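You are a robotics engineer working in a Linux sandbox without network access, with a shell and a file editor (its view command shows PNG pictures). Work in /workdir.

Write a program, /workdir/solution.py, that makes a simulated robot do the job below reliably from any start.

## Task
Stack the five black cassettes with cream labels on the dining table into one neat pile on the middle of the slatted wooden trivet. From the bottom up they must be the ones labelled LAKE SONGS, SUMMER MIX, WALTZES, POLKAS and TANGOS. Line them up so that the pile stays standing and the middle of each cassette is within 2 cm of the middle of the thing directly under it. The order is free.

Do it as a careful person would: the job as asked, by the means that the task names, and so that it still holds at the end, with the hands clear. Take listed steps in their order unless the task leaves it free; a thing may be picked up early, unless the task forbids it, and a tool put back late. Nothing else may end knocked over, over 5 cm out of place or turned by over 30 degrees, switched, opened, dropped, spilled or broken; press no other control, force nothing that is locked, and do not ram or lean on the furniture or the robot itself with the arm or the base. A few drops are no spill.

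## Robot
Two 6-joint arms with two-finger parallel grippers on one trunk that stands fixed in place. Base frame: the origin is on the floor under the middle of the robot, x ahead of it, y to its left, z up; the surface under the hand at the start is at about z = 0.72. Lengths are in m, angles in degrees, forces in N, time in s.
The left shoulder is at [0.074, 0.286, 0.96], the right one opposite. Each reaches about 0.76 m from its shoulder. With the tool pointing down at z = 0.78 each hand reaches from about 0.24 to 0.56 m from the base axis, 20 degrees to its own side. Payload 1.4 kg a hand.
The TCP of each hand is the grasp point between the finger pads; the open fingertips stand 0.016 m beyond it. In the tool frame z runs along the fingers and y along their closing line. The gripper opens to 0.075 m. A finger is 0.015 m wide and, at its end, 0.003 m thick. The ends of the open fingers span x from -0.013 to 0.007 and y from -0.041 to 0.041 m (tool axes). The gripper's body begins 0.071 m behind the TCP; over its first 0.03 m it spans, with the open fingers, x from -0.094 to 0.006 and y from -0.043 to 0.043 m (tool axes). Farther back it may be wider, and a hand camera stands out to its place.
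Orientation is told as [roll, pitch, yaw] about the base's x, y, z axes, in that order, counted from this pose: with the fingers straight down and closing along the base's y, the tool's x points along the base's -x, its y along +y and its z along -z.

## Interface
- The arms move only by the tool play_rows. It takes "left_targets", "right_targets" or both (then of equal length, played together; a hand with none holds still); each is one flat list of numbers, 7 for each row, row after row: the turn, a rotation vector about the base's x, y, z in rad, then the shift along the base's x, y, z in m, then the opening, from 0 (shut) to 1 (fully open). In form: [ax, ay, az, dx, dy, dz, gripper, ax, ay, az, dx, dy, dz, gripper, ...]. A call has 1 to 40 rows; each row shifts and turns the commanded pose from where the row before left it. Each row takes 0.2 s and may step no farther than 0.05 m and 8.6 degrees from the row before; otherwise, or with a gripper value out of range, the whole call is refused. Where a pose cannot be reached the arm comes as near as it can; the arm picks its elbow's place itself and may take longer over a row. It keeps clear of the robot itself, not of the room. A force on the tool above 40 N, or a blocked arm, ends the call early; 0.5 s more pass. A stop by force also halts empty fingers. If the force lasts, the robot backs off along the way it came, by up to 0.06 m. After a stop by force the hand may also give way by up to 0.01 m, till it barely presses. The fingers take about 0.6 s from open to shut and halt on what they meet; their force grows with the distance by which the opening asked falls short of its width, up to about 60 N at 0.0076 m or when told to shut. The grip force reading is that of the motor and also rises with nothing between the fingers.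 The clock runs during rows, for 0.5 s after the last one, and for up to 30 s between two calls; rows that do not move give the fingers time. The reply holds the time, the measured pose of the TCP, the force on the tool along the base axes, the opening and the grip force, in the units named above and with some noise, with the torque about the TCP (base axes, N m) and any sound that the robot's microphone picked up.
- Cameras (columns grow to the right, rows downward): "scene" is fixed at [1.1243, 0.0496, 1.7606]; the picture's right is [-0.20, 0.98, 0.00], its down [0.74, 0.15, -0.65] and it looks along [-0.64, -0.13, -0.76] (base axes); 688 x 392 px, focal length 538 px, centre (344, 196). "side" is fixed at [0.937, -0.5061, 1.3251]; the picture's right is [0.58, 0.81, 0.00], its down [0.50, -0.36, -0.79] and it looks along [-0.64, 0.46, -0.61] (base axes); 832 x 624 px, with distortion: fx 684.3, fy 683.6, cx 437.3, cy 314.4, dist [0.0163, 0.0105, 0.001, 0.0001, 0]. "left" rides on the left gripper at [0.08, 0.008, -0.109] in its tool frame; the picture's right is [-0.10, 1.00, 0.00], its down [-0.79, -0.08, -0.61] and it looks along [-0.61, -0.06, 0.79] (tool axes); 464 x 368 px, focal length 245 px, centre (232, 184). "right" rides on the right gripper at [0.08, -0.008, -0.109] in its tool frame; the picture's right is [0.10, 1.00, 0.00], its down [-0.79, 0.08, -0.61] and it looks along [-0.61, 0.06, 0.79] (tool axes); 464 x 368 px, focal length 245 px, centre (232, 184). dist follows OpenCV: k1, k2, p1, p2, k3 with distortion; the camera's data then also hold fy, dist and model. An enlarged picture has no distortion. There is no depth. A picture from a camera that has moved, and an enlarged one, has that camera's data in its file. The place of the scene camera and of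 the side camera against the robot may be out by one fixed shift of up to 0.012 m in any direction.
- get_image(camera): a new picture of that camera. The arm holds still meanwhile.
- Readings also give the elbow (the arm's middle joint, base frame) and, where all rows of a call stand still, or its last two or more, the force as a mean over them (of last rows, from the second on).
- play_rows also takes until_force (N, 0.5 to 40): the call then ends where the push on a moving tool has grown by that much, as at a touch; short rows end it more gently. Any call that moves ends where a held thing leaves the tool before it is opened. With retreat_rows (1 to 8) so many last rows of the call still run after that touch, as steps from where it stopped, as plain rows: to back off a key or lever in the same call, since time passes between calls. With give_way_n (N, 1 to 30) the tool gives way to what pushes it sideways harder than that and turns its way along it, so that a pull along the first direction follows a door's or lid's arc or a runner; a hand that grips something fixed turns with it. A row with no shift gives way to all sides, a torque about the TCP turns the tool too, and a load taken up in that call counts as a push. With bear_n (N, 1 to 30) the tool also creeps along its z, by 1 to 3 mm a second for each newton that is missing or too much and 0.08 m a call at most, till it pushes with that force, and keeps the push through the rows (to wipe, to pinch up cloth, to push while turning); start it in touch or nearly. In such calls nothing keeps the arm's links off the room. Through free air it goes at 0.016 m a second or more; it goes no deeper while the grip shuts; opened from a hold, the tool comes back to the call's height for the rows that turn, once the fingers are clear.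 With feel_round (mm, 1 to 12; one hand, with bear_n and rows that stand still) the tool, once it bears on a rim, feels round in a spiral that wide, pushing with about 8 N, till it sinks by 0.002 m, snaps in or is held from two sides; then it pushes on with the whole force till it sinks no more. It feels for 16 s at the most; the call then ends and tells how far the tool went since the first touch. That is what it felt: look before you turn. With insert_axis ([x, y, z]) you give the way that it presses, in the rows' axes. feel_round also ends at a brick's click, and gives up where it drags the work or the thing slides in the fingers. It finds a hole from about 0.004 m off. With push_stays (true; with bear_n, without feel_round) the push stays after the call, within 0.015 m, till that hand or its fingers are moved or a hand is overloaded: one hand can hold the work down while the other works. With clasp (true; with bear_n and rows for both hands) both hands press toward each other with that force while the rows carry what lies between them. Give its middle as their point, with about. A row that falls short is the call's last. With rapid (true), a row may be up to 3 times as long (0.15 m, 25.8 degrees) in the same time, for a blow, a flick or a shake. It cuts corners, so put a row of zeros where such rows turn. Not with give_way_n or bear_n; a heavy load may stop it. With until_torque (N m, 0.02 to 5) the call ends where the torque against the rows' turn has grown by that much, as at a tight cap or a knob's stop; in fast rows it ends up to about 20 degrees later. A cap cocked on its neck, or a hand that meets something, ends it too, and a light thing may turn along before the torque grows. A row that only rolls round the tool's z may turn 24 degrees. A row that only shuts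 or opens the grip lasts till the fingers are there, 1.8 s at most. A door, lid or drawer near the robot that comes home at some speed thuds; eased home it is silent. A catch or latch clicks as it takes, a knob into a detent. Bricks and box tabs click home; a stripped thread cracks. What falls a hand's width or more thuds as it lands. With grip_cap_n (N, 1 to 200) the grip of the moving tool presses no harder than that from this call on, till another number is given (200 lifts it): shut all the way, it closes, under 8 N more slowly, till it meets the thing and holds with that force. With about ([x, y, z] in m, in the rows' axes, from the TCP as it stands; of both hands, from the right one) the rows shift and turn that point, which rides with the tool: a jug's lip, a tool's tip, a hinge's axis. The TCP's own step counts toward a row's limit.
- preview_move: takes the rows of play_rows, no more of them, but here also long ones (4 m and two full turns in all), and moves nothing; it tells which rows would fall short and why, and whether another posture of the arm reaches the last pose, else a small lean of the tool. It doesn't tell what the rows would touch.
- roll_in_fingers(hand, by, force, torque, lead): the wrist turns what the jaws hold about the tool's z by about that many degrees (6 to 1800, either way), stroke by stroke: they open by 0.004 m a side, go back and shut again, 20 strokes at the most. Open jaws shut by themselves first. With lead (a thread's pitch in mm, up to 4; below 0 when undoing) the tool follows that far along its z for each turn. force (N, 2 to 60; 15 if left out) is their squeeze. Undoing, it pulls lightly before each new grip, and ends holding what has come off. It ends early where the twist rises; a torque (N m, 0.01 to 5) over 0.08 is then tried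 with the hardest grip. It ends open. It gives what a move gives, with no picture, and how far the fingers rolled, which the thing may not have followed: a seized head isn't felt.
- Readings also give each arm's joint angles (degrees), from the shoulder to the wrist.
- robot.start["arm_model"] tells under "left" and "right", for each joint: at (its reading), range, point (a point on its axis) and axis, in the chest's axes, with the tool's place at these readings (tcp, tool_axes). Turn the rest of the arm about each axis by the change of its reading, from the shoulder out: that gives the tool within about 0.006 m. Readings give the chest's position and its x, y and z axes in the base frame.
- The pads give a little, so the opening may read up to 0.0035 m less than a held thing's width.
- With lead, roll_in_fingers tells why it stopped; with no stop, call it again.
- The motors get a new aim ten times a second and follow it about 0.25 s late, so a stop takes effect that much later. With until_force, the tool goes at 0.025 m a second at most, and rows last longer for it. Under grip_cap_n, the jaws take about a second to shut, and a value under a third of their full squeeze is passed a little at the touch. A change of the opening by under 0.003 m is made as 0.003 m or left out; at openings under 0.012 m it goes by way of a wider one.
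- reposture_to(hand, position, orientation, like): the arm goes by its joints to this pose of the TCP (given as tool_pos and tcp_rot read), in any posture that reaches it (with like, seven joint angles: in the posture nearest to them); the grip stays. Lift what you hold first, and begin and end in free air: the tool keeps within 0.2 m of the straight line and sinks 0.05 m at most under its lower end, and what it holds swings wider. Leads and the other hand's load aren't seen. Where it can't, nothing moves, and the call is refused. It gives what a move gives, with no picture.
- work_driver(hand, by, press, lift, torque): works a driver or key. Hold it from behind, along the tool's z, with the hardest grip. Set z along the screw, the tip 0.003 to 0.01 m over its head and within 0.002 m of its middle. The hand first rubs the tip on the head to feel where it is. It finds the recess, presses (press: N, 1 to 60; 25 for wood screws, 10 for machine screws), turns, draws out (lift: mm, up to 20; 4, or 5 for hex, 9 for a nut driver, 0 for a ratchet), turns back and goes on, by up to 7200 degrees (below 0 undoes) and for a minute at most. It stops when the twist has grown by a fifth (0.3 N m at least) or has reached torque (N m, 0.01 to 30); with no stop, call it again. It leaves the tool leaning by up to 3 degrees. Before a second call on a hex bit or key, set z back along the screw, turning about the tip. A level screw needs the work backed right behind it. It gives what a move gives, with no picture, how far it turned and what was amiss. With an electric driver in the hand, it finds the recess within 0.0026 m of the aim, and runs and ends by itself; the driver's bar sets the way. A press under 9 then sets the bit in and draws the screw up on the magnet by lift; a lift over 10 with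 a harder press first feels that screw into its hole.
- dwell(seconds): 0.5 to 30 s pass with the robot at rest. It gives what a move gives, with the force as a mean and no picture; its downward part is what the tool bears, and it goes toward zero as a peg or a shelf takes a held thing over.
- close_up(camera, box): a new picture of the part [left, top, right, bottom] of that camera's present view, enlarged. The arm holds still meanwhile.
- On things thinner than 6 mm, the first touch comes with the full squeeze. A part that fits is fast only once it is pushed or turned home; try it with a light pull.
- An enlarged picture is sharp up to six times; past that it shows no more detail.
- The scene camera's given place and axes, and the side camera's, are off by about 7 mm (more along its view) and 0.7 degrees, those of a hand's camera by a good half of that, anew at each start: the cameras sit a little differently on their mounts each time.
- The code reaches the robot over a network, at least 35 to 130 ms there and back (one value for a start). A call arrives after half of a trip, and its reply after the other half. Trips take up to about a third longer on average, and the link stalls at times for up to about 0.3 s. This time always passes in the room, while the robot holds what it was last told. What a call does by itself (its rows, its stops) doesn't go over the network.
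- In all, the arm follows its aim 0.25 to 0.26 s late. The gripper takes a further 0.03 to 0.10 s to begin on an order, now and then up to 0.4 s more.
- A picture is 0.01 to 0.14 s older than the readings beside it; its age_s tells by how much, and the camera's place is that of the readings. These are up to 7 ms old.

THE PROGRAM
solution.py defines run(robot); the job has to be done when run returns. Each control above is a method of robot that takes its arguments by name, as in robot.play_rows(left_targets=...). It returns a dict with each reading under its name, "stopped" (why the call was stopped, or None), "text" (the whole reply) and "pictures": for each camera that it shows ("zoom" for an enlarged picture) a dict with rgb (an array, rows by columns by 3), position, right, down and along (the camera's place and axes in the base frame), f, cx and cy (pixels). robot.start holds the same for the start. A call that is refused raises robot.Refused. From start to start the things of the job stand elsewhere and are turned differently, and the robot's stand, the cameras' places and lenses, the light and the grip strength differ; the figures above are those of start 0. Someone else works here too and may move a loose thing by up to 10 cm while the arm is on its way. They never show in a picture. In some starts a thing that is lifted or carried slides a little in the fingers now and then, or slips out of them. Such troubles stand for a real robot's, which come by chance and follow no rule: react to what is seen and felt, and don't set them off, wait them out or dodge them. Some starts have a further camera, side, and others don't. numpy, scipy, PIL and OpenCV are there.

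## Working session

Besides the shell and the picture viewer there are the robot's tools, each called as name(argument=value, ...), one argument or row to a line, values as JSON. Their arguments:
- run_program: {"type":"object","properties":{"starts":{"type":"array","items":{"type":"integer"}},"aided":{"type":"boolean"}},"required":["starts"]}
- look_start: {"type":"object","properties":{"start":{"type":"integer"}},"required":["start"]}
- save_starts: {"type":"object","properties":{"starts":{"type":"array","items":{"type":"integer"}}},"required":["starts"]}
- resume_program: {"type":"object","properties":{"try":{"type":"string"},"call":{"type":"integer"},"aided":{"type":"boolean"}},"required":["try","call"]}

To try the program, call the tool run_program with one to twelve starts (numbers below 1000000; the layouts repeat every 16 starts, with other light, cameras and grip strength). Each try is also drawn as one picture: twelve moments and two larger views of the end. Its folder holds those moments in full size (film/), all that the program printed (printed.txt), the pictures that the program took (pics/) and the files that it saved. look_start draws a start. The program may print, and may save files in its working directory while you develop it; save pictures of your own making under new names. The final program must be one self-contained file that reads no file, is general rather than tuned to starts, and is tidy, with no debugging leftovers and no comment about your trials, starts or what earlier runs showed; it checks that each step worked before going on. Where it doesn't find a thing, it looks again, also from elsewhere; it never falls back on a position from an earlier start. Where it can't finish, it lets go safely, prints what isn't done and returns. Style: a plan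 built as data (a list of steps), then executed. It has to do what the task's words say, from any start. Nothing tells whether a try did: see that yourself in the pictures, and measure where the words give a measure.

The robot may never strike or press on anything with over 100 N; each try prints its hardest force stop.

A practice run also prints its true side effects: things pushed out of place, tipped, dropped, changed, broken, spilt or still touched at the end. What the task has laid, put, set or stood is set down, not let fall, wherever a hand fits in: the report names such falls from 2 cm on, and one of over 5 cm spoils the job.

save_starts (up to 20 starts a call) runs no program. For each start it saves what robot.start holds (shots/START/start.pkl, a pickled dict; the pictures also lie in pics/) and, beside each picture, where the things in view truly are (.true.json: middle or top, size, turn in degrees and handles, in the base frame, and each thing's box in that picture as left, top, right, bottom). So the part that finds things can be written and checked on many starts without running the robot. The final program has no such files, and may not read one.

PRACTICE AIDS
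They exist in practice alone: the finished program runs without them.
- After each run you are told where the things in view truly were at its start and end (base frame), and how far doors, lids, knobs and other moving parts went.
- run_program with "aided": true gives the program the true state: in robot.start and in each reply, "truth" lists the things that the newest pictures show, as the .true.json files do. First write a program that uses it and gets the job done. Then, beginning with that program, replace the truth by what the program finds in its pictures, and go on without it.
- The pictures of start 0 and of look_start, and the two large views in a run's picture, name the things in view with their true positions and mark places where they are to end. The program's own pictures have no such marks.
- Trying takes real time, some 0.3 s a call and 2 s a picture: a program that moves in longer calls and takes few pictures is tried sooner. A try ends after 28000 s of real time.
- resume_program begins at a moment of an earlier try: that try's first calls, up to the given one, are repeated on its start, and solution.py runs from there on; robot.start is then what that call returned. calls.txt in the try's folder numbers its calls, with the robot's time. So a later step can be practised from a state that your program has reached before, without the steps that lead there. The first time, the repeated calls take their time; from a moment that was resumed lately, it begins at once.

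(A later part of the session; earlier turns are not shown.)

```bash
cd /workdir && sed -n 1000,1448p solution.py; cat test_press.py; cat test_drop.py
```

```text
        picks, places = self.pick_costs(title, frame), self.place_costs(title, goal)
        least = picks.min() + np.min(places) + 2
        for spot in self.free_spots(title, frame):
            carry = 2 + 8 * level_distance(frame, spot)
            if least + carry - 2 >= best.cost:
                break
            grasp, cost = self.cheapest(picks + self.place_costs(title, spot))
            if cost < best.cost:
                cost += carry + np.min(self.pick_costs(title, spot) + places)
            if cost < best.cost:
                best = Way(cost, [Step("take", (title, grasp)), Step("put", (spot,))])
        return best

    def pull(self, title, goal):
        """Draw the cassette along one of its axes to where it can be gripped."""
        table, frame, best = self.table, self.table.cassettes[title], NO_WAY
        places = self.place_costs(title, goal)
        for quarter, length in itertools.product(range(4), (0.03, 0.05, 0.075, 0.105, 0.14)):
            inward = (frame @ turned(Z, quarter * np.pi / 2))[:3, 0] * (-1, -1, 0)
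            way = shifted(np.linspace(0, length, 8)[:, None] * inward) @ frame
            if (not table.on_table(way[-1], 0.01)
                    or table.room(way[1:], CASSETTE_BODY, title, sink=0.004).min() < -0.001):
                continue
            onward = 1 + 15 * length + np.min(self.pick_costs(title, way[-1]) + places)
            for grasp, engage, cost in self.pull_grasps(quarter, inward):
                arm, tools = grasp.arm, way @ grasp.grip
                cost += (onward + self.tried(title, arm, tools[0])
                         + self.work_costs(arm, tools, title, tool_body(grasp.opening)).max())
                if cost < best.cost:
                    best = Way(cost, [Step("drag", (title, grasp, engage, length * inward))])
        return best

    def pull_grasps(self, quarter, inward):
        """Fingertips behind the far edge or over the top, their shift into touch, and the cost."""
        heading, half = quarter * np.pi / 2, CASSETTE[quarter % 2] / 2
        opening = (0.55, 0.9)[quarter % 2]
        for arm, lean in itertools.product(self.arms, np.arange(12, 45, 8) * DEGREE):
            hook = grip_pose(heading, lean, -half - 0.01 - 0.008 * np.tan(lean), 0.003)
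            press = grip_pose(heading, min(lean, PAD_LEAN), half - 0.016, CASSETTE[2] + 0.003)
            yield Grasp(arm, hook, opening), 0.01 * inward, lean**2
            yield Grasp(arm, press, opening), -0.01 * Z, lean**2 + 3

    def way(self, title, goal=None, depth=2):
        """The best next move toward having a cassette on the goal, or without one on a free spot."""
        if goal is None:
            best = self.relay(title, None)
        else:
            best = self.direct(title, goal)
            for detour, worth in ((self.pull, 4), (self.relay, 7)):
                if best.cost > worth:
                    best = min(best, detour(title, goal), key=cost_of)
        if best.cost > 12 and self.pick_costs(title, self.table.cassettes[title]).min() > 5:
            nearer = self.pull(title, None)
            blocker = depth and nearer.cost > 8 and self.blocker(title)
            nearer = self.way(blocker, depth=depth - 1) if blocker else nearer
            best = min(best, Way(nearer.cost + 6, nearer.steps), key=cost_of)
        return best

    def blocker(self, title):
        """The nearest loose cassette without which this one is easily gripped or pulled, if any."""
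        cassettes = self.table.cassettes
        loose = [other for other in ORDER[self.table.stacked:] if other != title]
        for other in sorted(loose, key=lambda other: distance(cassettes[other], cassettes[title])):
            frame = cassettes.pop(other)
            cost = min(self.pick_costs(title, cassettes[title]).min(), self.pull(title, None).cost)
            cassettes[other] = frame
            if cost < 8:
                return other
        return None


# ----------------------------------------------------------------------------- the job

Load = namedtuple("Load", "arm title in_hand")
SIDES = {"left": 1, "right": -1}
PARK = (0.28, 0.45, 0.98)
LOOKOUTS = [(0.28, 0.32, 0.95), (0.30, 0.08, 0.95), (0.42, 0.25, 0.92)]
# For each look, the hand's turn toward its own side and its lean.
CALIBRATION_LOOKS = np.array([(0, 10), (-50, 20), (0, 35)]) * DEGREE
BARE_MATCH, COVERED_MATCH = 0.45, 0.25
MOST_HANDLINGS = 40
MOST_SETBACKS = 20

# The whole job. A step that is done already does nothing, and a step may call for further steps.
PLAN = [Step("clear_hands"), Step("survey"),
        *[Step("calibrate", (side,)) for side in SIDES],
        *[Step("stack", (level,)) for level in range(len(ORDER))]]
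WAY_OUT = [Step("clear_hands"), Step("let_go"), Step("clear_hands")]


def hand_down(arm, place):
    return shifted(np.multiply(place, (1, SIDES[arm.side], 1))) @ FINGERS_DOWN


class Job:
    """The steps of the plan."""

    def __init__(self, robot):
        self.robot = robot
        self.arms = {side: Arm(robot, side) for side in SIDES}
        self.cameras = [Camera(robot, name) for name in ("scene", "side")
                        if name in robot.start["pictures"]]
        self.table = Table()
        self.planner = Planner(self.table, list(self.arms.values()))
        self.load = None
        self.seen = set()
        self.handlings = 0

    # Moving

    def travel(self, arm, target):
        """Go to the target, or over it if it lies low, passing just clear of all that is between."""
        body, carried = tool_body(arm.opening), None
        if self.load and self.load.arm is arm:
            body, carried = np.vstack([body, cassette_body(self.load.in_hand)]), self.load.title
        start = arm.pose()
        way = np.array([start, *line(start, target, 0.018 if carried else 0.026)])
        apart = np.abs(np.subtract.outer(*[np.arange(len(way))] * 2))
        for _ in range(4):
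            needs = self.table.headroom(way, body, carried)
            lifts = (needs - 0.01 * np.maximum(apart - 1, 0)).max(1).clip(0)
            way = arm.within_reach(shifted(lifts[:, None] * Z) @ way)
            if self.table.headroom(way, body, carried).max() < 0.008:
                break
        else:
            raise Setback(f"the {arm.side} arm has no clear way to its place")
        rise = [*line(start, way[0], 0.007), way[0]] if distance(start, way[0]) > 0.003 else []
        arm.follow(np.array([*rise, *way[1:]]))

    def park(self, arm):
        """Take the open hand up and to its side."""
        target = hand_down(arm, PARK)
        if arm.miss(target) > 0.04:
            self.travel(arm, target)
            arm.reset_aim()
        if arm.opening < 1:
            arm.set_fingers(1)

    def clear_hands(self):
        """Put down what is held, and take both hands out of the cameras' way."""
        if self.load and not self.load.arm.holds(CASSETTE[1]):
            self.load = None
        if self.load:
            arm, title, in_hand = self.load
            self.check_load()
            for spot in self.planner.free_spots(title, arm.pose() @ in_hand):
                tools = raised(spot, 0.002) @ BOTH_WAYS @ inverse(self.load.in_hand)
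                if self.planner.work_costs(arm, tools, title).min() < 2:
                    self.put(spot)
                    break
            else:
                raise Setback(f"there is no place to put {title} aside")
        for arm in self.arms.values():
            self.park(arm)

    def let_go(self):
        """Lower what is held straight down until it rests on something, and open the fingers."""
        if self.load:
            arm, start = self.load.arm, self.load.arm.pose()
            with contextlib.suppress(Setback):
                self.feel_down(arm, start, start[2, 3] - TABLE_Z)
            self.load = None
            arm.set_fingers(1)

    # Looking

    def watch(self, title, guess, span=0.015):
        """The best sighting of this cassette by a fixed camera, and that camera's place."""
        best, eye = None, None
        for camera in self.cameras:
            seen = camera.sight(guess, span, title)
            if merit(seen) > merit(best):
                best, eye = seen, place_of(camera.pose())
            if merit(best) > 1.85:
                break
        return best, eye

    def record(self, title, frame, eye):
        self.table.cassettes[title] = self.table.at_rest(frame, eye, title)
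        self.seen.add(title)

    def all_cameras(self):
        """The fixed cameras, and after them the hand cameras at one lookout after another."""
        yield from self.cameras
        for arm in self.arms.values():
            for place in LOOKOUTS:
                self.travel(arm, hand_down(arm, place))
                yield arm.camera
            self.park(arm)

    def survey(self):
        """Find the trivet and every cassette that isn't covered, and judge the pile."""
        table, self.seen = self.table, set()
        if not table.cassettes:
            for camera in self.cameras:
                table.cassettes = {**camera.align(table.cassettes), **table.cassettes}
            self.seen = set(table.cassettes)
        for title in reversed(ORDER):
            if title in table.cassettes and title not in self.seen and not self.covered(title):
                seen, eye = self.watch(title, table.cassettes[title])
                if merit(seen) > 1:
                    self.record(title, seen.pose, eye)
        least = BARE_MATCH if table.trivet is None else COVERED_MATCH
        if not (self.pile_seen() or self.find_trivet(self.all_cameras(), least)):
            raise Setback("could not find the trivet")
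        self.clear_hands()
        if self.missing():
            self.find_missing()
        table.mark_outline()
        if table.stacked and not table.in_place(table.stacked - 1):
            table.stacked -= 1
            return [Step("survey")]
        if table.stacked < len(ORDER) and table.in_place(table.stacked):
            table.stacked += 1
        return []

    def pile_seen(self):
        """Whether the pile's top has been seen over the trivet's middle, so that neither has moved."""
        table = self.table
        return table.stacked and any(level_distance(table.cassettes[title], table.trivet) < 0.018
                                     for title in self.seen)

    def covered(self, title):
        """Whether this cassette lies under one that has been seen, or deep in the pile."""
        table, unseen = self.table, set(ORDER) - self.seen
        if title in ORDER[:max(table.stacked - 1, 0)]:
            return True
        return title in table.cassettes and table.lying_on(table.cassettes[title], unseen)

    def missing(self):
        return [title for title in ORDER if title not in self.seen and not self.covered(title)]

    def find_missing(self):
        """Search the whole table, from one viewpoint after another."""
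        for camera in self.all_cameras():
            found = camera.scan(self.table.trivet)
            for title in self.missing():
                if title in found:
                    self.record(title, found[title], place_of(camera.pose()))
            if not self.missing():
                break
        self.clear_hands()
        if self.missing():
            raise Setback(f"could not find {', '.join(self.missing())}")

    def find_trivet(self, cameras, least):
        """Seek the trivet with these cameras unless it is where it was; tells whether it was seen."""
        known = self.table.trivet
        if known is not None and any(camera.sees_trivet(known) for camera in self.cameras):
            return True
        for camera in cameras:
            found = camera.scan_for_trivet(least)
            if found is not None:
                self.table.move_trivet(found)
                return True
        return False

    def guide(self, arm, title, expected, span):
        """Where the hand camera finds a cassette; the arm learns from it if it hasn't been moved."""
        near = arm.camera.sight(expected, span, title)
        agreed = near and distance(near.pose, self.table.cassettes[title]) < 0.003
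        if not agreed:
            far, eye = self.watch(title, self.table.cassettes[title])
            agreed = merit(far) > 1.7
            if agreed:
                before = self.table.cassettes[title]
                self.record(title, far.pose, eye)
                if not near and arm.evidence and distance(before, self.table.cassettes[title]) < 0.003:
                    return expected
        if not near:
            raise Setback(f"{title} is not where it was")
        in_hand = inverse(arm.pose()) @ near.pose
        if agreed:
            arm.learn(in_hand, self.table.cassettes[title])
        return arm.pose() @ in_hand

    def calibrate(self, side):
        """Find the fingertips in the hand camera, then look at a few cassettes from various angles."""
        arm = self.arms[side]
        if len(arm.evidence) > 1:
            return
        for place in [PARK] + LOOKOUTS:
            self.travel(arm, hand_down(arm, place))
            if arm.camera.find_fingers():
                break
        used = []
        for turn, lean in CALIBRATION_LOOKS:
            options = []
            for title in sorted(self.seen):
                frame = self.table.cassettes[title]
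                x, y, _ = place_of(frame) - arm.chain.foot
                heading = np.arctan2(y, x) + SIDES[side] * turn
                lookout = lying(*place_of(frame), heading) @ grip_pose(0, lean, 0.07, 0.09)
                cost = min(strain(arm, lookout), 20) + 5 * abs(np.hypot(x, y) - 0.45) - SIDES[side] * y
                options.append((cost + 2 * used.count(title), title, lookout))
            _, title, lookout = min(options, key=lambda option: option[0])
            used.append(title)
            self.travel(arm, lookout)
            self.guide(arm, title, self.table.cassettes[title], 0.03 if arm.evidence else 0.06)
        self.park(arm)
        if not arm.evidence:
            raise Setback(f"the {side} arm could not be calibrated")

    def check_load(self):
        """Make sure that the cassette is still in the fingers, and see how it sits there."""
        arm, title, in_hand = self.load
        if not arm.holds(CASSETTE[1]):
            raise Setback(f"{title} has slipped out of the fingers")
        seen = arm.camera.sight(arm.pose() @ in_hand, 0.015, title)
        if seen:
            self.load = Load(arm, title, inverse(arm.pose()) @ seen.pose)
        return bool(seen)

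    def watch_load(self):
        """Check the load, and let a fixed camera correct either the arm or the seat in the fingers."""
        seat_seen = self.check_load()
        arm, title, in_hand = self.load
        seen, _ = self.watch(title, arm.pose() @ in_hand)
        if merit(seen) > 1.7:
            if seat_seen:
                arm.learn(in_hand, seen.pose)
            self.load = Load(arm, title, inverse(arm.pose()) @ seen.pose)

    # Handling

    def stack(self, level):
        """The next steps toward having this level's cassette in its place."""
        table, planner, title = self.table, self.planner, ORDER[level]
        if table.stacked > level:
            return []
        if table.stacked < level:
            return [Step("stack", (level - 1,)), Step("stack", (level,))]
        self.handlings += 1
        if self.handlings > MOST_HANDLINGS:
            raise Setback("too many attempts")
        frame, goal = table.cassettes[title], planner.pile_goal(level)
        obstacle = table.lying_on(frame, [title]) or table.lying_on(goal, ORDER[:level])
        way = planner.way(obstacle) if obstacle else planner.way(title, goal)
        if way.cost == np.inf:
            raise Setback(f"there is no way to move {obstacle or title}")
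        return way.steps + [Step("clear_hands"), Step("survey"), Step("stack", (level,))]

    def approach(self, title, grasp):
        """Lower the fingers to their place at a cassette, looking at it on the way; gives its pose."""
        arm, grip, frame = grasp.arm, grasp.grip, self.table.cassettes[title]
        self.planner.failed.append((title, arm.side, frame @ grip))
        if arm.opening != grasp.opening:
            arm.set_fingers(grasp.opening)
        behind = grip[:3, 0] * (1, 1, 0) / norm(grip[:2, 0])
        lookout = shifted(max(0.07 - place_of(grip) @ behind, 0.02) * behind) @ grip
        self.travel(arm, raised(frame @ lookout, 0.07))
        frame = self.guide(arm, title, frame, 0.035)
        self.check_grasp(title, grasp, frame)
        self.travel(arm, raised(frame @ grip, 0.02))
        arm.move(frame @ shifted(0.018 * Z) @ grip)
        frame = self.guide(arm, title, frame, 0.012)
        self.check_grasp(title, grasp, frame)
        if not (arm.settle(frame @ shifted(0.013 * Z) @ grip) and arm.settle(frame @ grip, 0.002)):
            raise Setback(f"the fingers did not get down beside {title}")
        return frame

    def check_grasp(self, title, grasp, frame):
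        """Make sure that the grasp is still within reach and has room at the cassette's new pose."""
        arm, tool = grasp.arm, frame @ grasp.grip
        room = self.table.room(raised(tool, 0.002), tool_body(grasp.opening), title)
        way = np.array([raised(tool, 0.03), tool])
        if arm.leeway(tool) < -JOINT_GIVE or room < 0 or not arm.reaches(way):
            raise Setback(f"{title} needs another grip")

    def take(self, title, grasp):
        """Grip a cassette, lift it a little and see that it has come along."""
        arm = grasp.arm
        frame = self.approach(title, grasp)
        arm.set_fingers(0)
        if not arm.holds(CASSETTE[1]):
            arm.set_fingers(1)
            raise Setback(f"the fingers did not close on {title}")
        self.planner.failed.pop()
        self.load = Load(arm, title, inverse(arm.pose()) @ frame)
        arm.move(raised(arm.pose(), 0.015))
        self.check_load()

    def tool_over(self, goal):
        """The tool's pose that lays the held cassette on the goal."""
        arm, title, in_hand = self.load
        tools = goal @ BOTH_WAYS @ inverse(in_hand)
        costs = self.planner.work_costs(arm, raised(tools, 0.002), title)
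        tool = tools[np.argmin(np.minimum(costs, 100) - arm.leeway(tools))]
        if arm.leeway(tool) < -JOINT_GIVE:
            raise Setback(f"{title} sits so in the fingers that its place is out of reach")
        return tool

    def feel_down(self, arm, start, most):
        """Lower the tool from this pose in small steps until it stays behind its command."""
        for depth in np.arange(0, most + 0.004, 0.002):
            arm.move(raised(start, -depth), 0.004)
            if arm.pose()[2, 3] > start[2, 3] - depth + 0.0025:
                arm.relax()
                return
        raise Setback("the cassette met nothing where it was to lie")

    def put(self, goal):
        """Carry the held cassette to the goal, feel it down and let go."""
        arm, title, _ = self.load
        self.travel(arm, self.tool_over(goal))
        trivet = self.table.trivet
        self.find_trivet(self.cameras, BARE_MATCH)
        if level_distance(trivet, self.table.trivet) > 0.003:
            raise Setback("the trivet has been moved")
        self.watch_load()
        target = self.tool_over(goal)
        arm.move(raised(target, 0.012))
        arm.settle(raised(target, 0.006))
        self.feel_down(arm, target, 0.007)
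        self.table.cassettes[title] = arm.pose() @ self.load.in_hand
        self.load = None
        arm.set_fingers(1)

    def drag(self, title, grasp, engage, stroke):
        """Shift the fingertips into touch with a cassette, draw it along the table and ease off."""
        arm = grasp.arm
        self.approach(title, grasp)
        stops = shifted([0 * Z, engage, engage + stroke, 0.2 * engage + stroke]) @ arm.pose()
        self.table.cassettes[title] = shifted(stroke) @ self.table.cassettes[title]
        arm.follow(np.vstack([line(start, end, 0.006) for start, end in zip(stops[:2], stops[1:])]))
        arm.move(stops[3])


def execute(job, plan):
    """Work through the steps and those that they call for; tells whether all went well."""
    steps = deque(plan)
    while steps:
        step = steps.popleft()
        try:
            steps.extendleft(reversed(getattr(job, step.action)(*step.arguments) or []))
        except Exception as setback:
            print(f"{step.action}: {setback}")
            return False
    return True


def run(robot):
    job = Job(robot)
    if any(execute(job, PLAN) for _ in range(MOST_SETBACKS)):
        print("All five cassettes are stacked.")
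        return
    for step in WAY_OUT:
        execute(job, [step])
    print("Not stacked:", ", ".join(ORDER[job.table.stacked:]) or "none, but the pile is unchecked")


def run(robot):
    robot = Spy(robot)
    job = Job(robot)
    execute(job, PLAN[:4])
    title, arm, table = "SUMMER MIX", job.arms["right"], job.table
    def press(lean, inset, depth, length, apart, opening=0.9):
        frame = table.cassettes[title]
        quarter = max((1, 3), key=lambda q: (frame @ turned(Z, q * np.pi / 2))[0, 0])
        inward = (frame @ turned(Z, quarter * np.pi / 2))[:3, 0] * (-1, -1, 0)
        grip = grip_pose(quarter * np.pi / 2, lean * DEGREE, 0.032 - inset, CASSETTE[2] + 0.003)
        try:
            job.approach(title, Grasp(arm, grip, opening))
            stops = shifted([0 * Z, -depth * Z, -depth * Z + length * inward, -0.002 * Z + length * inward]) @ arm.pose()
            lag = None
            if apart:
                arm.move(stops[1], 0.006); lag = d6(stops[1], arm.pose())
                arm.follow(line(stops[1], stops[2], 0.006))
            else:
                arm.follow(np.vstack([line(a, b, 0.006) for a, b in zip(stops[:2], stops[1:])]))
            end = d6(stops[2], arm.pose()); force = arm.reply["right_ft_force"]
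            arm.move(stops[3])
            job.travel(arm, raised(shifted(0.08 * inward) @ arm.pose(), 0.08))
            seen, eye = job.watch(title, frame, 0.05)
            job.record(title, seen.pose, eye)
            print(f"lean {lean} inset {inset} depth {depth} length {length} apart {apart} x {frame[0, 3]:.3f} moved {(place_of(table.cassettes[title]) - place_of(frame))[:2] * 1e3} lag {lag} end {end} {force}")
        except Exception as e:
            print(lean, inset, depth, length, "failed", e); job.clear_hands(); job.survey()
    def out(x):
        for _ in range(3):
            gap = x - table.cassettes[title][0, 3]
            if gap > 0.012:
                press(32, 0.022, 0.01, -min(gap + 0.005, 0.05), True)
    for config in [(44, .025, .01, .04, False), (44, .025, .01, .04, True), (44, .035, .01, .04, True), (44, .025, .016, .04, True),
                   (40, .025, .01, .04, True), (40, .018, .01, .04, True), (36, .018, .01, .04, True), (36, .018, .01, .04, False),
                   (36, .013, .01, .04, True), (48, .025, .01, .04, True)]:
        out(0.655)
        press(*config)
    job.clear_hands()


_put = Job.put
def put(self, goal):
    arm, title, in_hand = self.load
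    if not hasattr(self, "rng"):
        self.rng = np.random.default_rng(int(abs(self.robot.start["left_joint angles"][0]) * 1000 + self.table.trivet[0, 3] * 1e5)); self.dropped = set()
    if title in self.dropped or level_distance(goal, self.table.trivet) > 0.03 or self.rng.random() < (0.7, 0.5, 0.2, 0.1, 0.0)[ORDER.index(title)]:
        return _put(self, goal)
    self.dropped.add(title)
    follow = arm.follow
    gap = self.rng.uniform(0.04, 0.08)
    def cut(path):
        near = norm((place_of(path @ in_hand) - place_of(goal))[:, :2], axis=1) < gap
        k = np.argmax(near) if near.any() else len(path) - 1
        end = path[k] if k == 0 else min(line(path[k - 1], path[k], 0.002), key=lambda p: abs(level_distance(p @ in_hand, goal) - gap))
        follow(np.array([*path[:k], end]))
    arm.follow = cut
    try: self.travel(arm, self.tool_over(goal))
    finally: arm.follow = follow
    dev("TESTDROP", title, d6(goal, arm.pose() @ in_hand))
    arm.set_fingers(1)
    raise Setback("test drop")
Job.put = put
MOST_SETBACKS = 10
```

run_program(
  starts=[200,201,202,203,204,205,206,207,208,209,210,211],
  aided=false,
)

```text
start 200: the program ran to its end; ended at 322 s after 264 calls; force stops 0; side effects: none; picture: runs/027_start200/film.png
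truly, at the start (base frame, m): cassette middle [0.563, 0.244, 0.725], turned -90.0 degrees; slatted trivet middle [0.561, -0.067, 0.724], turned -14.0 degrees; cassette middle [0.478, -0.334, 0.725], turned -90.0 degrees; cassette middle [0.265, 0.08, 0.725], turned -90.0 degrees; cassette middle [0.411, -0.09, 0.725], turned -90.0 degrees; cassette middle [0.278, -0.242, 0.725], turned -90.0 degrees
truly, at the end (base frame, m): cassette middle [0.565, -0.072, 0.733], turned -15.0 degrees; slatted trivet middle [0.561, -0.067, 0.724], turned -14.0 degrees; cassette middle [0.564, -0.07, 0.744], turned -15.0 degrees; cassette middle [0.564, -0.072, 0.755], turned 165.0 degrees; cassette middle [0.564, -0.071, 0.766], turned 165.0 degrees; cassette middle [0.564, -0.075, 0.777], turned -15.0 degrees
take: the right arm was stopped: stopped in row 4 (right hand): the held thing left the tool; the commanded pose is now the measured one
put: the right arm was stopped: stopped in row 9 (right hand): the held thing left the tool; the commanded pose is now the measured one
All five cassettes are stacked.

start 201: the program ran to its end; ended at 317 s after 274 calls; force stops 0; side effects: none; picture: runs/027_start201/film.png
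truly, at the start (base frame, m): cassette middle [0.565, 0.215, 0.725], turned -90.0 degrees; slatted trivet middle [0.573, -0.042, 0.724], turned 86.0 degrees; cassette middle [0.468, -0.323, 0.725], turned -90.0 degrees; cassette middle [0.322, 0.162, 0.725], turned -90.0 degrees; cassette middle [0.425, 0.045, 0.725], turned -90.0 degrees; cassette middle [0.343, -0.229, 0.725], turned -90.0 degrees
truly, at the end (base frame, m): cassette middle [0.574, -0.043, 0.733], turned -6.0 degrees; slatted trivet middle [0.573, -0.042, 0.724], turned 86.0 degrees; cassette middle [0.575, -0.042, 0.744], turned -6.0 degrees; cassette middle [0.576, -0.043, 0.755], turned 174.0 degrees; cassette middle [0.576, -0.042, 0.766], turned 174.0 degrees; cassette middle [0.574, -0.042, 0.777], turned 174.0 degrees
take: WALTZES is not where it was
put: the right arm was stopped: stopped in row 15 (right hand): the held thing left the tool; the commanded pose is now the measured one
All five cassettes are stacked.

start 202: the program ran to its end; ended at 286 s after 217 calls; force stops 0; side effects: none; picture: runs/027_start202/film.png
truly, at the start (base frame, m): cassette middle [0.531, 0.243, 0.725], turned -90.0 degrees; slatted trivet middle [0.59, -0.068, 0.724], turned -159.0 degrees; cassette middle [0.447, -0.328, 0.725], turned -90.0 degrees; cassette middle [0.404, 0.224, 0.725], turned -90.0 degrees; cassette middle [0.297, -0.087, 0.725], turned -90.0 degrees; cassette middle [0.303, -0.252, 0.725], turned -90.0 degrees
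truly, at the end (base frame, m): cassette middle [0.591, -0.069, 0.733], turned -15.0 degrees; slatted trivet middle [0.59, -0.068, 0.724], turned -159.0 degrees; cassette middle [0.592, -0.068, 0.744], turned -14.0 degrees; cassette middle [0.593, -0.067, 0.755], turned 166.0 degrees; cassette middle [0.594, -0.067, 0.766], turned 166.0 degrees; cassette middle [0.592, -0.069, 0.777], turned 166.0 degrees
All five cassettes are stacked.

start 203: the program ran to its end; ended at 271 s after 233 calls; force stops 0; side effects: none; picture: runs/027_start203/film.png
truly, at the start (base frame, m): cassette middle [0.49, 0.254, 0.725], turned -90.0 degrees; slatted trivet middle [0.595, -0.01, 0.724], turned -157.0 degrees; cassette middle [0.554, -0.275, 0.725], turned -90.0 degrees; cassette middle [0.356, 0.143, 0.725], turned -90.0 degrees; cassette middle [0.42, -0.113, 0.725], turned -90.0 degrees; cassette middle [0.466, -0.253, 0.725], turned -90.0 degrees
truly, at the end (base frame, m): cassette middle [0.593, -0.011, 0.733], turned 5.0 degrees; slatted trivet middle [0.595, -0.01, 0.724], turned -157.0 degrees; cassette middle [0.592, -0.012, 0.744], turned -175.0 degrees; cassette middle [0.591, -0.012, 0.755], turned -175.0 degrees; cassette middle [0.593, -0.012, 0.766], turned -175.0 degrees; cassette middle [0.592, -0.012, 0.777], turned -175.0 degrees
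take: WALTZES is not where it was
All five cassettes are stacked.

start 204: the program ran to its end; ended at 373 s after 302 calls; force stops 0; side effects: none; picture: runs/027_start204/film.png
truly, at the start (base frame, m): cassette middle [0.605, 0.268, 0.725], turned -90.0 degrees; slatted trivet middle [0.66, 0.016, 0.724], turned 32.0 degrees; cassette middle [0.544, -0.21, 0.725], turned -90.0 degrees; cassette middle [0.399, 0.235, 0.725], turned -90.0 degrees; cassette middle [0.37, 0.054, 0.725], turned -90.0 degrees; cassette middle [0.39, -0.084, 0.725], turned -90.0 degrees
truly, at the end (base frame, m): cassette middle [0.66, 0.013, 0.733], turned -25.0 degrees; slatted trivet middle [0.66, 0.016, 0.724], turned 32.0 degrees; cassette middle [0.663, 0.011, 0.744], turned -25.0 degrees; cassette middle [0.664, 0.011, 0.755], turned -25.0 degrees; cassette middle [0.662, 0.01, 0.766], turned -25.0 degrees; cassette middle [0.659, 0.012, 0.777], turned -24.0 degrees
put: the left arm was stopped: stopped in row 20 (left hand): the held thing left the tool; the commanded pose is now the measured one
All five cassettes are stacked.

start 205: the program ran to its end; ended at 336 s after 270 calls; force stops 0; side effects: none; picture: runs/027_start205/film.png
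truly, at the start (base frame, m): cassette middle [0.55, 0.324, 0.725], turned -90.0 degrees; slatted trivet middle [0.593, -0.013, 0.724], turned -163.0 degrees; cassette middle [0.615, -0.34, 0.725], turned -90.0 degrees; cassette middle [0.423, 0.146, 0.725], turned -90.0 degrees; cassette middle [0.393, -0.017, 0.725], turned -90.0 degrees; cassette middle [0.403, -0.139, 0.725], turned -90.0 degrees
truly, at the end (base frame, m): cassette middle [0.592, -0.014, 0.733], turned -175.0 degrees; slatted trivet middle [0.593, -0.013, 0.724], turned -163.0 degrees; cassette middle [0.591, -0.014, 0.744], turned 5.0 degrees; cassette middle [0.593, -0.013, 0.755], turned -175.0 degrees; cassette middle [0.594, -0.016, 0.766], turned -175.0 degrees; cassette middle [0.595, -0.015, 0.777], turned -175.0 degrees
take: POLKAS is not where it was
All five cassettes are stacked.

start 206: the program ran to its end; ended at 270 s after 203 calls; force stops 0; side effects: none; picture: runs/027_start206/film.png
truly, at the start (base frame, m): cassette middle [0.446, 0.194, 0.725], turned -90.0 degrees; slatted trivet middle [0.557, -0.05, 0.724], turned -131.0 degrees; cassette middle [0.531, -0.322, 0.725], turned -90.0 degrees; cassette middle [0.359, 0.148, 0.725], turned -90.0 degrees; cassette middle [0.327, -0.032, 0.725], turned -90.0 degrees; cassette middle [0.414, -0.184, 0.725], turned -90.0 degrees
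truly, at the end (base frame, m): cassette middle [0.558, -0.051, 0.733], turned -5.0 degrees; slatted trivet middle [0.557, -0.05, 0.724], turned -131.0 degrees; cassette middle [0.56, -0.049, 0.744], turned -5.0 degrees; cassette middle [0.558, -0.05, 0.755], turned 175.0 degrees; cassette middle [0.559, -0.05, 0.766], turned 175.0 degrees; cassette middle [0.56, -0.048, 0.777], turned 175.0 degrees
All five cassettes are stacked.

start 207: the program ran to its end; ended at 316 s after 253 calls; force stops 0; side effects: none; picture: runs/027_start207/film.png
truly, at the start (base frame, m): cassette middle [0.544, 0.32, 0.725], turned -90.0 degrees; slatted trivet middle [0.593, -0.115, 0.724], turned -26.0 degrees; cassette middle [0.511, -0.294, 0.725], turned -90.0 degrees; cassette middle [0.409, 0.136, 0.725], turned -90.0 degrees; cassette middle [0.328, -0.012, 0.725], turned -90.0 degrees; cassette middle [0.399, -0.137, 0.725], turned -90.0 degrees
truly, at the end (base frame, m): cassette middle [0.597, -0.115, 0.733], turned -31.0 degrees; slatted trivet middle [0.593, -0.115, 0.724], turned -26.0 degrees; cassette middle [0.599, -0.113, 0.744], turned -31.0 degrees; cassette middle [0.598, -0.114, 0.755], turned 149.0 degrees; cassette middle [0.598, -0.113, 0.766], turned 150.0 degrees; cassette middle [0.601, -0.111, 0.777], turned 150.0 degrees
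All five cassettes are stacked.

start 208: the program ran to its end; ended at 277 s after 218 calls; force stops 0; side effects: none; picture: runs/027_start208/film.png
truly, at the start (base frame, m): cassette middle [0.49, 0.176, 0.725], turned -90.0 degrees; slatted trivet middle [0.547, -0.118, 0.724], turned 171.0 degrees; cassette middle [0.496, -0.404, 0.725], turned -90.0 degrees; cassette middle [0.283, 0.102, 0.725], turned -90.0 degrees; cassette middle [0.367, -0.048, 0.725], turned -90.0 degrees; cassette middle [0.311, -0.216, 0.725], turned -90.0 degrees
truly, at the end (base frame, m): cassette middle [0.548, -0.119, 0.733], turned -30.0 degrees; slatted trivet middle [0.547, -0.118, 0.724], turned 171.0 degrees; cassette middle [0.548, -0.118, 0.744], turned -30.0 degrees; cassette middle [0.548, -0.117, 0.755], turned 151.0 degrees; cassette middle [0.55, -0.117, 0.766], turned 151.0 degrees; cassette middle [0.548, -0.117, 0.777], turned 151.0 degrees
All five cassettes are stacked.

start 209: the program ran to its end; ended at 324 s after 287 calls; force stops 0; side effects: none; picture: runs/027_start209/film.png
truly, at the start (base frame, m): cassette middle [0.468, 0.169, 0.725], turned -90.0 degrees; slatted trivet middle [0.535, 0.003, 0.724], turned -102.0 degrees; cassette middle [0.535, -0.197, 0.725], turned -90.0 degrees; cassette middle [0.386, 0.15, 0.725], turned -90.0 degrees; cassette middle [0.325, 0.028, 0.725], turned -90.0 degrees; cassette middle [0.349, -0.166, 0.725], turned -90.0 degrees
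truly, at the end (base frame, m): cassette middle [0.534, 0.003, 0.733], turned 0.0 degrees; slatted trivet middle [0.535, 0.003, 0.724], turned -102.0 degrees; cassette middle [0.532, 0.004, 0.744], turned -180.0 degrees; cassette middle [0.533, 0.003, 0.755], turned 0.0 degrees; cassette middle [0.533, 0.002, 0.766], turned 0.0 degrees; cassette middle [0.532, 0.002, 0.777], turned -1.0 degrees
take: LAKE SONGS is not where it was
put: the left arm was stopped: stopped in row 4 (left hand): the held thing left the tool; the commanded pose is now the measured one
take: the left arm was stopped: stopped in row 4 (left hand): the held thing left the tool; the commanded pose is now the measured one
All five cassettes are stacked.

start 210: the program ran to its end; ended at 286 s after 212 calls; force stops 0; side effects: none; picture: runs/027_start210/film.png
truly, at the start (base frame, m): cassette middle [0.48, 0.241, 0.725], turned -90.0 degrees; slatted trivet middle [0.525, 0.025, 0.724], turned 63.0 degrees; cassette middle [0.476, -0.301, 0.725], turned -90.0 degrees; cassette middle [0.277, 0.091, 0.725], turned -90.0 degrees; cassette middle [0.353, -0.042, 0.725], turned -90.0 degrees; cassette middle [0.387, -0.168, 0.725], turned -90.0 degrees
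truly, at the end (base frame, m): cassette middle [0.525, 0.02, 0.733], turned 5.0 degrees; slatted trivet middle [0.525, 0.025, 0.724], turned 63.0 degrees; cassette middle [0.528, 0.022, 0.744], turned 5.0 degrees; cassette middle [0.525, 0.02, 0.755], turned -175.0 degrees; cassette middle [0.525, 0.017, 0.766], turned 5.0 degrees; cassette middle [0.526, 0.019, 0.777], turned -175.0 degrees
All five cassettes are stacked.

start 211: the program ran to its end; ended at 289 s after 241 calls; force stops 0; side effects: none; picture: runs/027_start211/film.png
truly, at the start (base frame, m): cassette middle [0.43, 0.256, 0.725], turned -90.0 degrees; slatted trivet middle [0.555, -0.043, 0.724], turned 99.0 degrees; cassette middle [0.523, -0.389, 0.725], turned -90.0 degrees; cassette middle [0.311, 0.169, 0.725], turned -90.0 degrees; cassette middle [0.311, -0.024, 0.725], turned -90.0 degrees; cassette middle [0.331, -0.3, 0.725], turned -90.0 degrees
truly, at the end (base frame, m): cassette middle [0.555, -0.045, 0.733], turned -1.0 degrees; slatted trivet middle [0.555, -0.043, 0.724], turned 99.0 degrees; cassette middle [0.557, -0.043, 0.744], turned 0.0 degrees; cassette middle [0.556, -0.044, 0.755], turned -180.0 degrees; cassette middle [0.558, -0.042, 0.766], turned -180.0 degrees; cassette middle [0.558, -0.044, 0.777], turned 1.0 degrees
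take: TANGOS is not where it was
All five cassettes are stacked.
```

View /workdir/runs/027_start200/film.png

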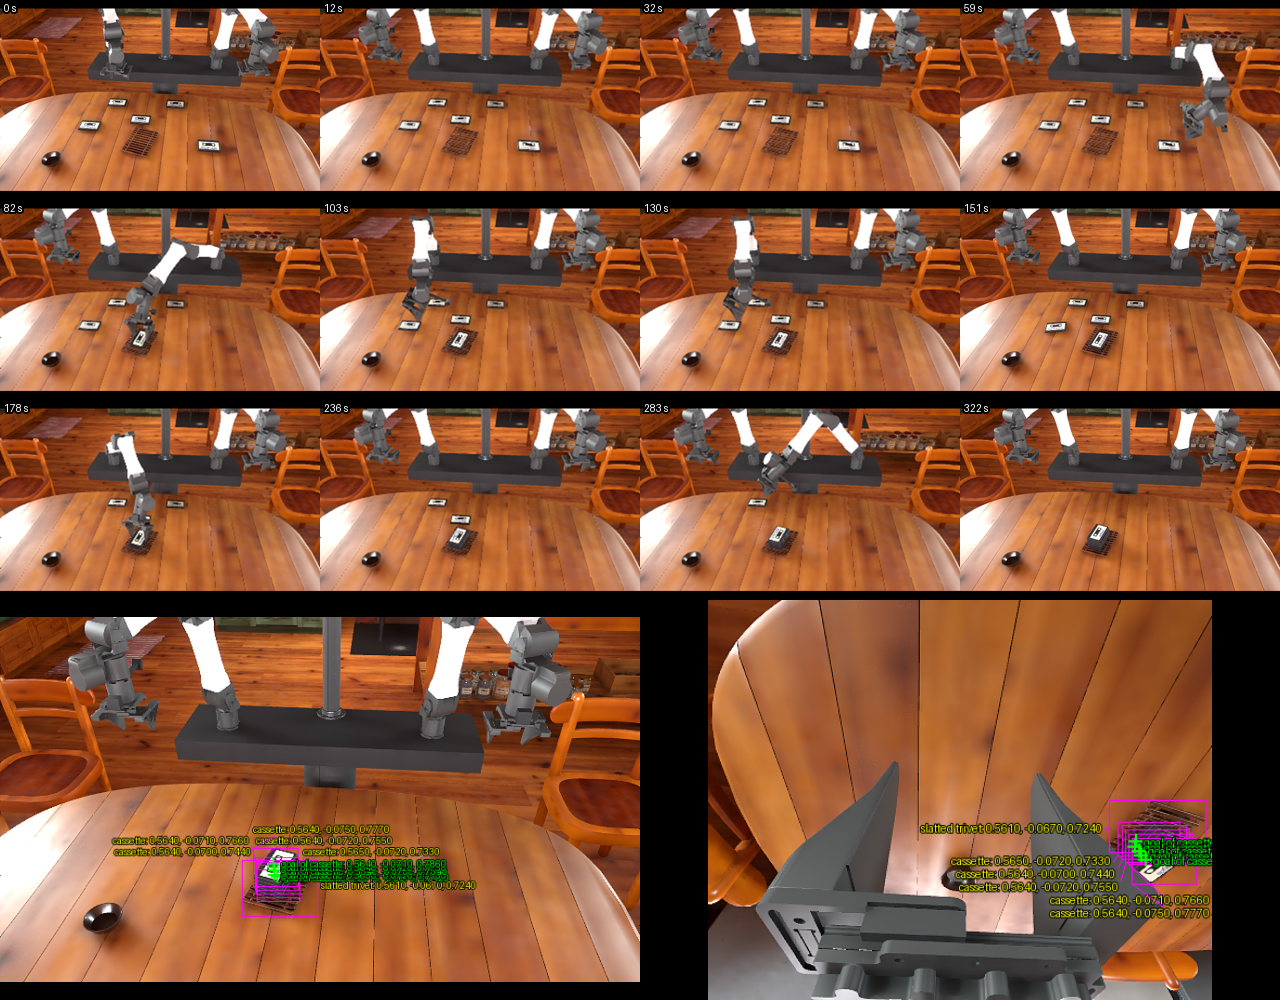

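View /workdir/runs/027_start209/film.png

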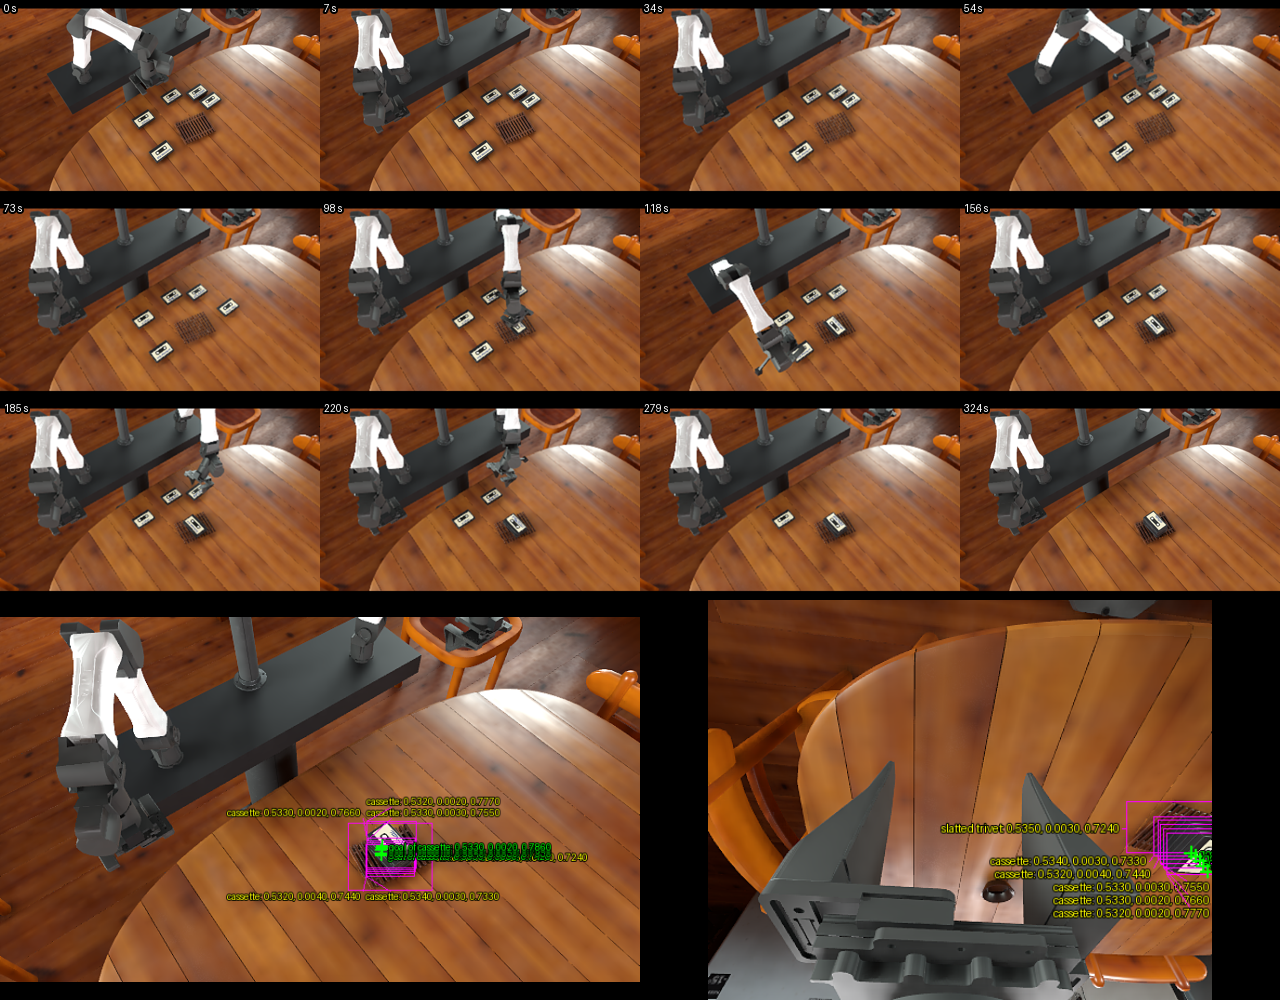

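```bash
cd /workdir && cmp solution.py final.py && echo same && ls runs/027_start200 && cat runs/027_start200/printed.txt && cat runs/027_start204/printed.txt
```

```text
same
calls.txt
film
film.png
pics
printed.txt
solution.py
take: the right arm was stopped: stopped in row 4 (right hand): the held thing left the tool; the commanded pose is now the measured one
put: the right arm was stopped: stopped in row 9 (right hand): the held thing left the tool; the commanded pose is now the measured one
All five cassettes are stacked.
put: the left arm was stopped: stopped in row 20 (left hand): the held thing left the tool; the commanded pose is now the measured one
All five cassettes are stacked.
```

```bash
cd /workdir && head -c 1500 runs/027_start200/calls.txt; echo; tail -n 25 runs/027_start200/calls.txt | cut -c1-200; ls runs/027_start200/pics | tail; cat mc.py; cat runs/027_start200/pics/$(ls runs/027_start200/pics | grep json | tail -1)
```

```text
1 3.2 s play_rows
2 4.0 s reposture_to
3 4.0 s get_image
4 4.3 s close_up
5 4.4 s close_up
6 4.5 s close_up
7 4.6 s close_up
8 4.7 s close_up
9 4.8 s close_up
10 4.9 s close_up
11 5.0 s get_image
12 5.3 s close_up
13 5.4 s close_up
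14 5.5 s close_up
15 5.7 s close_up
16 5.8 s close_up
17 5.9 s close_up
18 6.0 s close_up
19 6.1 s close_up
20 6.2 s get_image
21 6.8 s close_up
22 8.2 s play_rows
23 12.2 s play_rows
24 12.2 s close_up
25 14.0 s play_rows
26 14.1 s close_up
27 17.9 s play_rows
28 17.9 s close_up
29 18.0 s close_up
30 21.7 s play_rows
31 21.8 s close_up
32 21.9 s close_up
33 25.9 s play_rows
34 26.0 s close_up
35 29.8 s play_rows
36 30.6 s reposture_to
37 31.8 s play_rows
38 35.8 s play_rows
39 35.8 s close_up
40 37.6 s play_rows
41 37.6 s close_up
42 40.6 s play_rows
43 40.7 s close_up
44 40.8 s close_up
45 44.6 s play_rows
46 44.6 s close_up
47 44.7 s close_up
48 48.2 s play_rows
49 48.2 s close_up
50 52.9 s play_rows
51 53.7 s reposture_to
52 58.8 s play_rows
53 58.9 s close_up
54 59.0 s preview_move
55 61.0 s play_rows
56 62.3 s play_rows
57 62.4 s close_up
58 62.5 s preview_move
59 63.9 s play_rows
60 65.6 s play_rows
61 67.4 s play_rows
62 68.8 s play_rows
63 68.9 s close_up
64 76.1 s play_rows
65 76.1 s close_up
66 76.2 s close_up
67 76.4 s close_up
68 76.6 s close_up
69 78.1 s play_rows
70 79.6 s play_rows
71 80.8 s play_rows
72 82.0 s play_rows
73 83.1 s play_rows
74 84.5 s play_rows
75 85.7 s play_rows
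76 86.4 s play_rows
77 88.0 s play_rows
78 95.6 s pla
240 286.8 s preview_move
241 288.5 s play_rows
242 289.7 s play_rows
243 291.0 s play_rows
244 292.2 s play_rows
245 294.0 s play_rows
246 295.9 s play_rows
247 297.3 s play_rows
248 297.4 s close_up
249 303.2 s play_rows
250 303.3 s close_up
251 303.4 s close_up
252 303.5 s close_up
253 303.7 s close_up
254 305.0 s play_rows
255 306.4 s play_rows
256 307.5 s play_rows
257 308.9 s play_rows
258 310.1 s play_rows
259 311.4 s play_rows
260 312.2 s play_rows
261 313.8 s play_rows
262 321.2 s play_rows
263 321.9 s reposture_to
264 322.0 s close_up
280_zoom.json
280_zoom.png
281_zoom.json
281_zoom.png
282_zoom.json
282_zoom.png
283_zoom.json
283_zoom.png
295_zoom.json
295_zoom.png
from dev import *;from mont import mont
mont([picfile(sys.argv[1],int(n)) for n in sys.argv[3:]],int(sys.argv[2]))
{"position": [1.3691, 0.1137, 1.56], "right": [-0.095, 0.9955, 0.0], "down": [0.5827, 0.0556, -0.8108], "along": [-0.8071, -0.077, -0.5853], "f": 3230.1, "cx": 634.6, "cy": -230.2, "age_s": 0.026}
```

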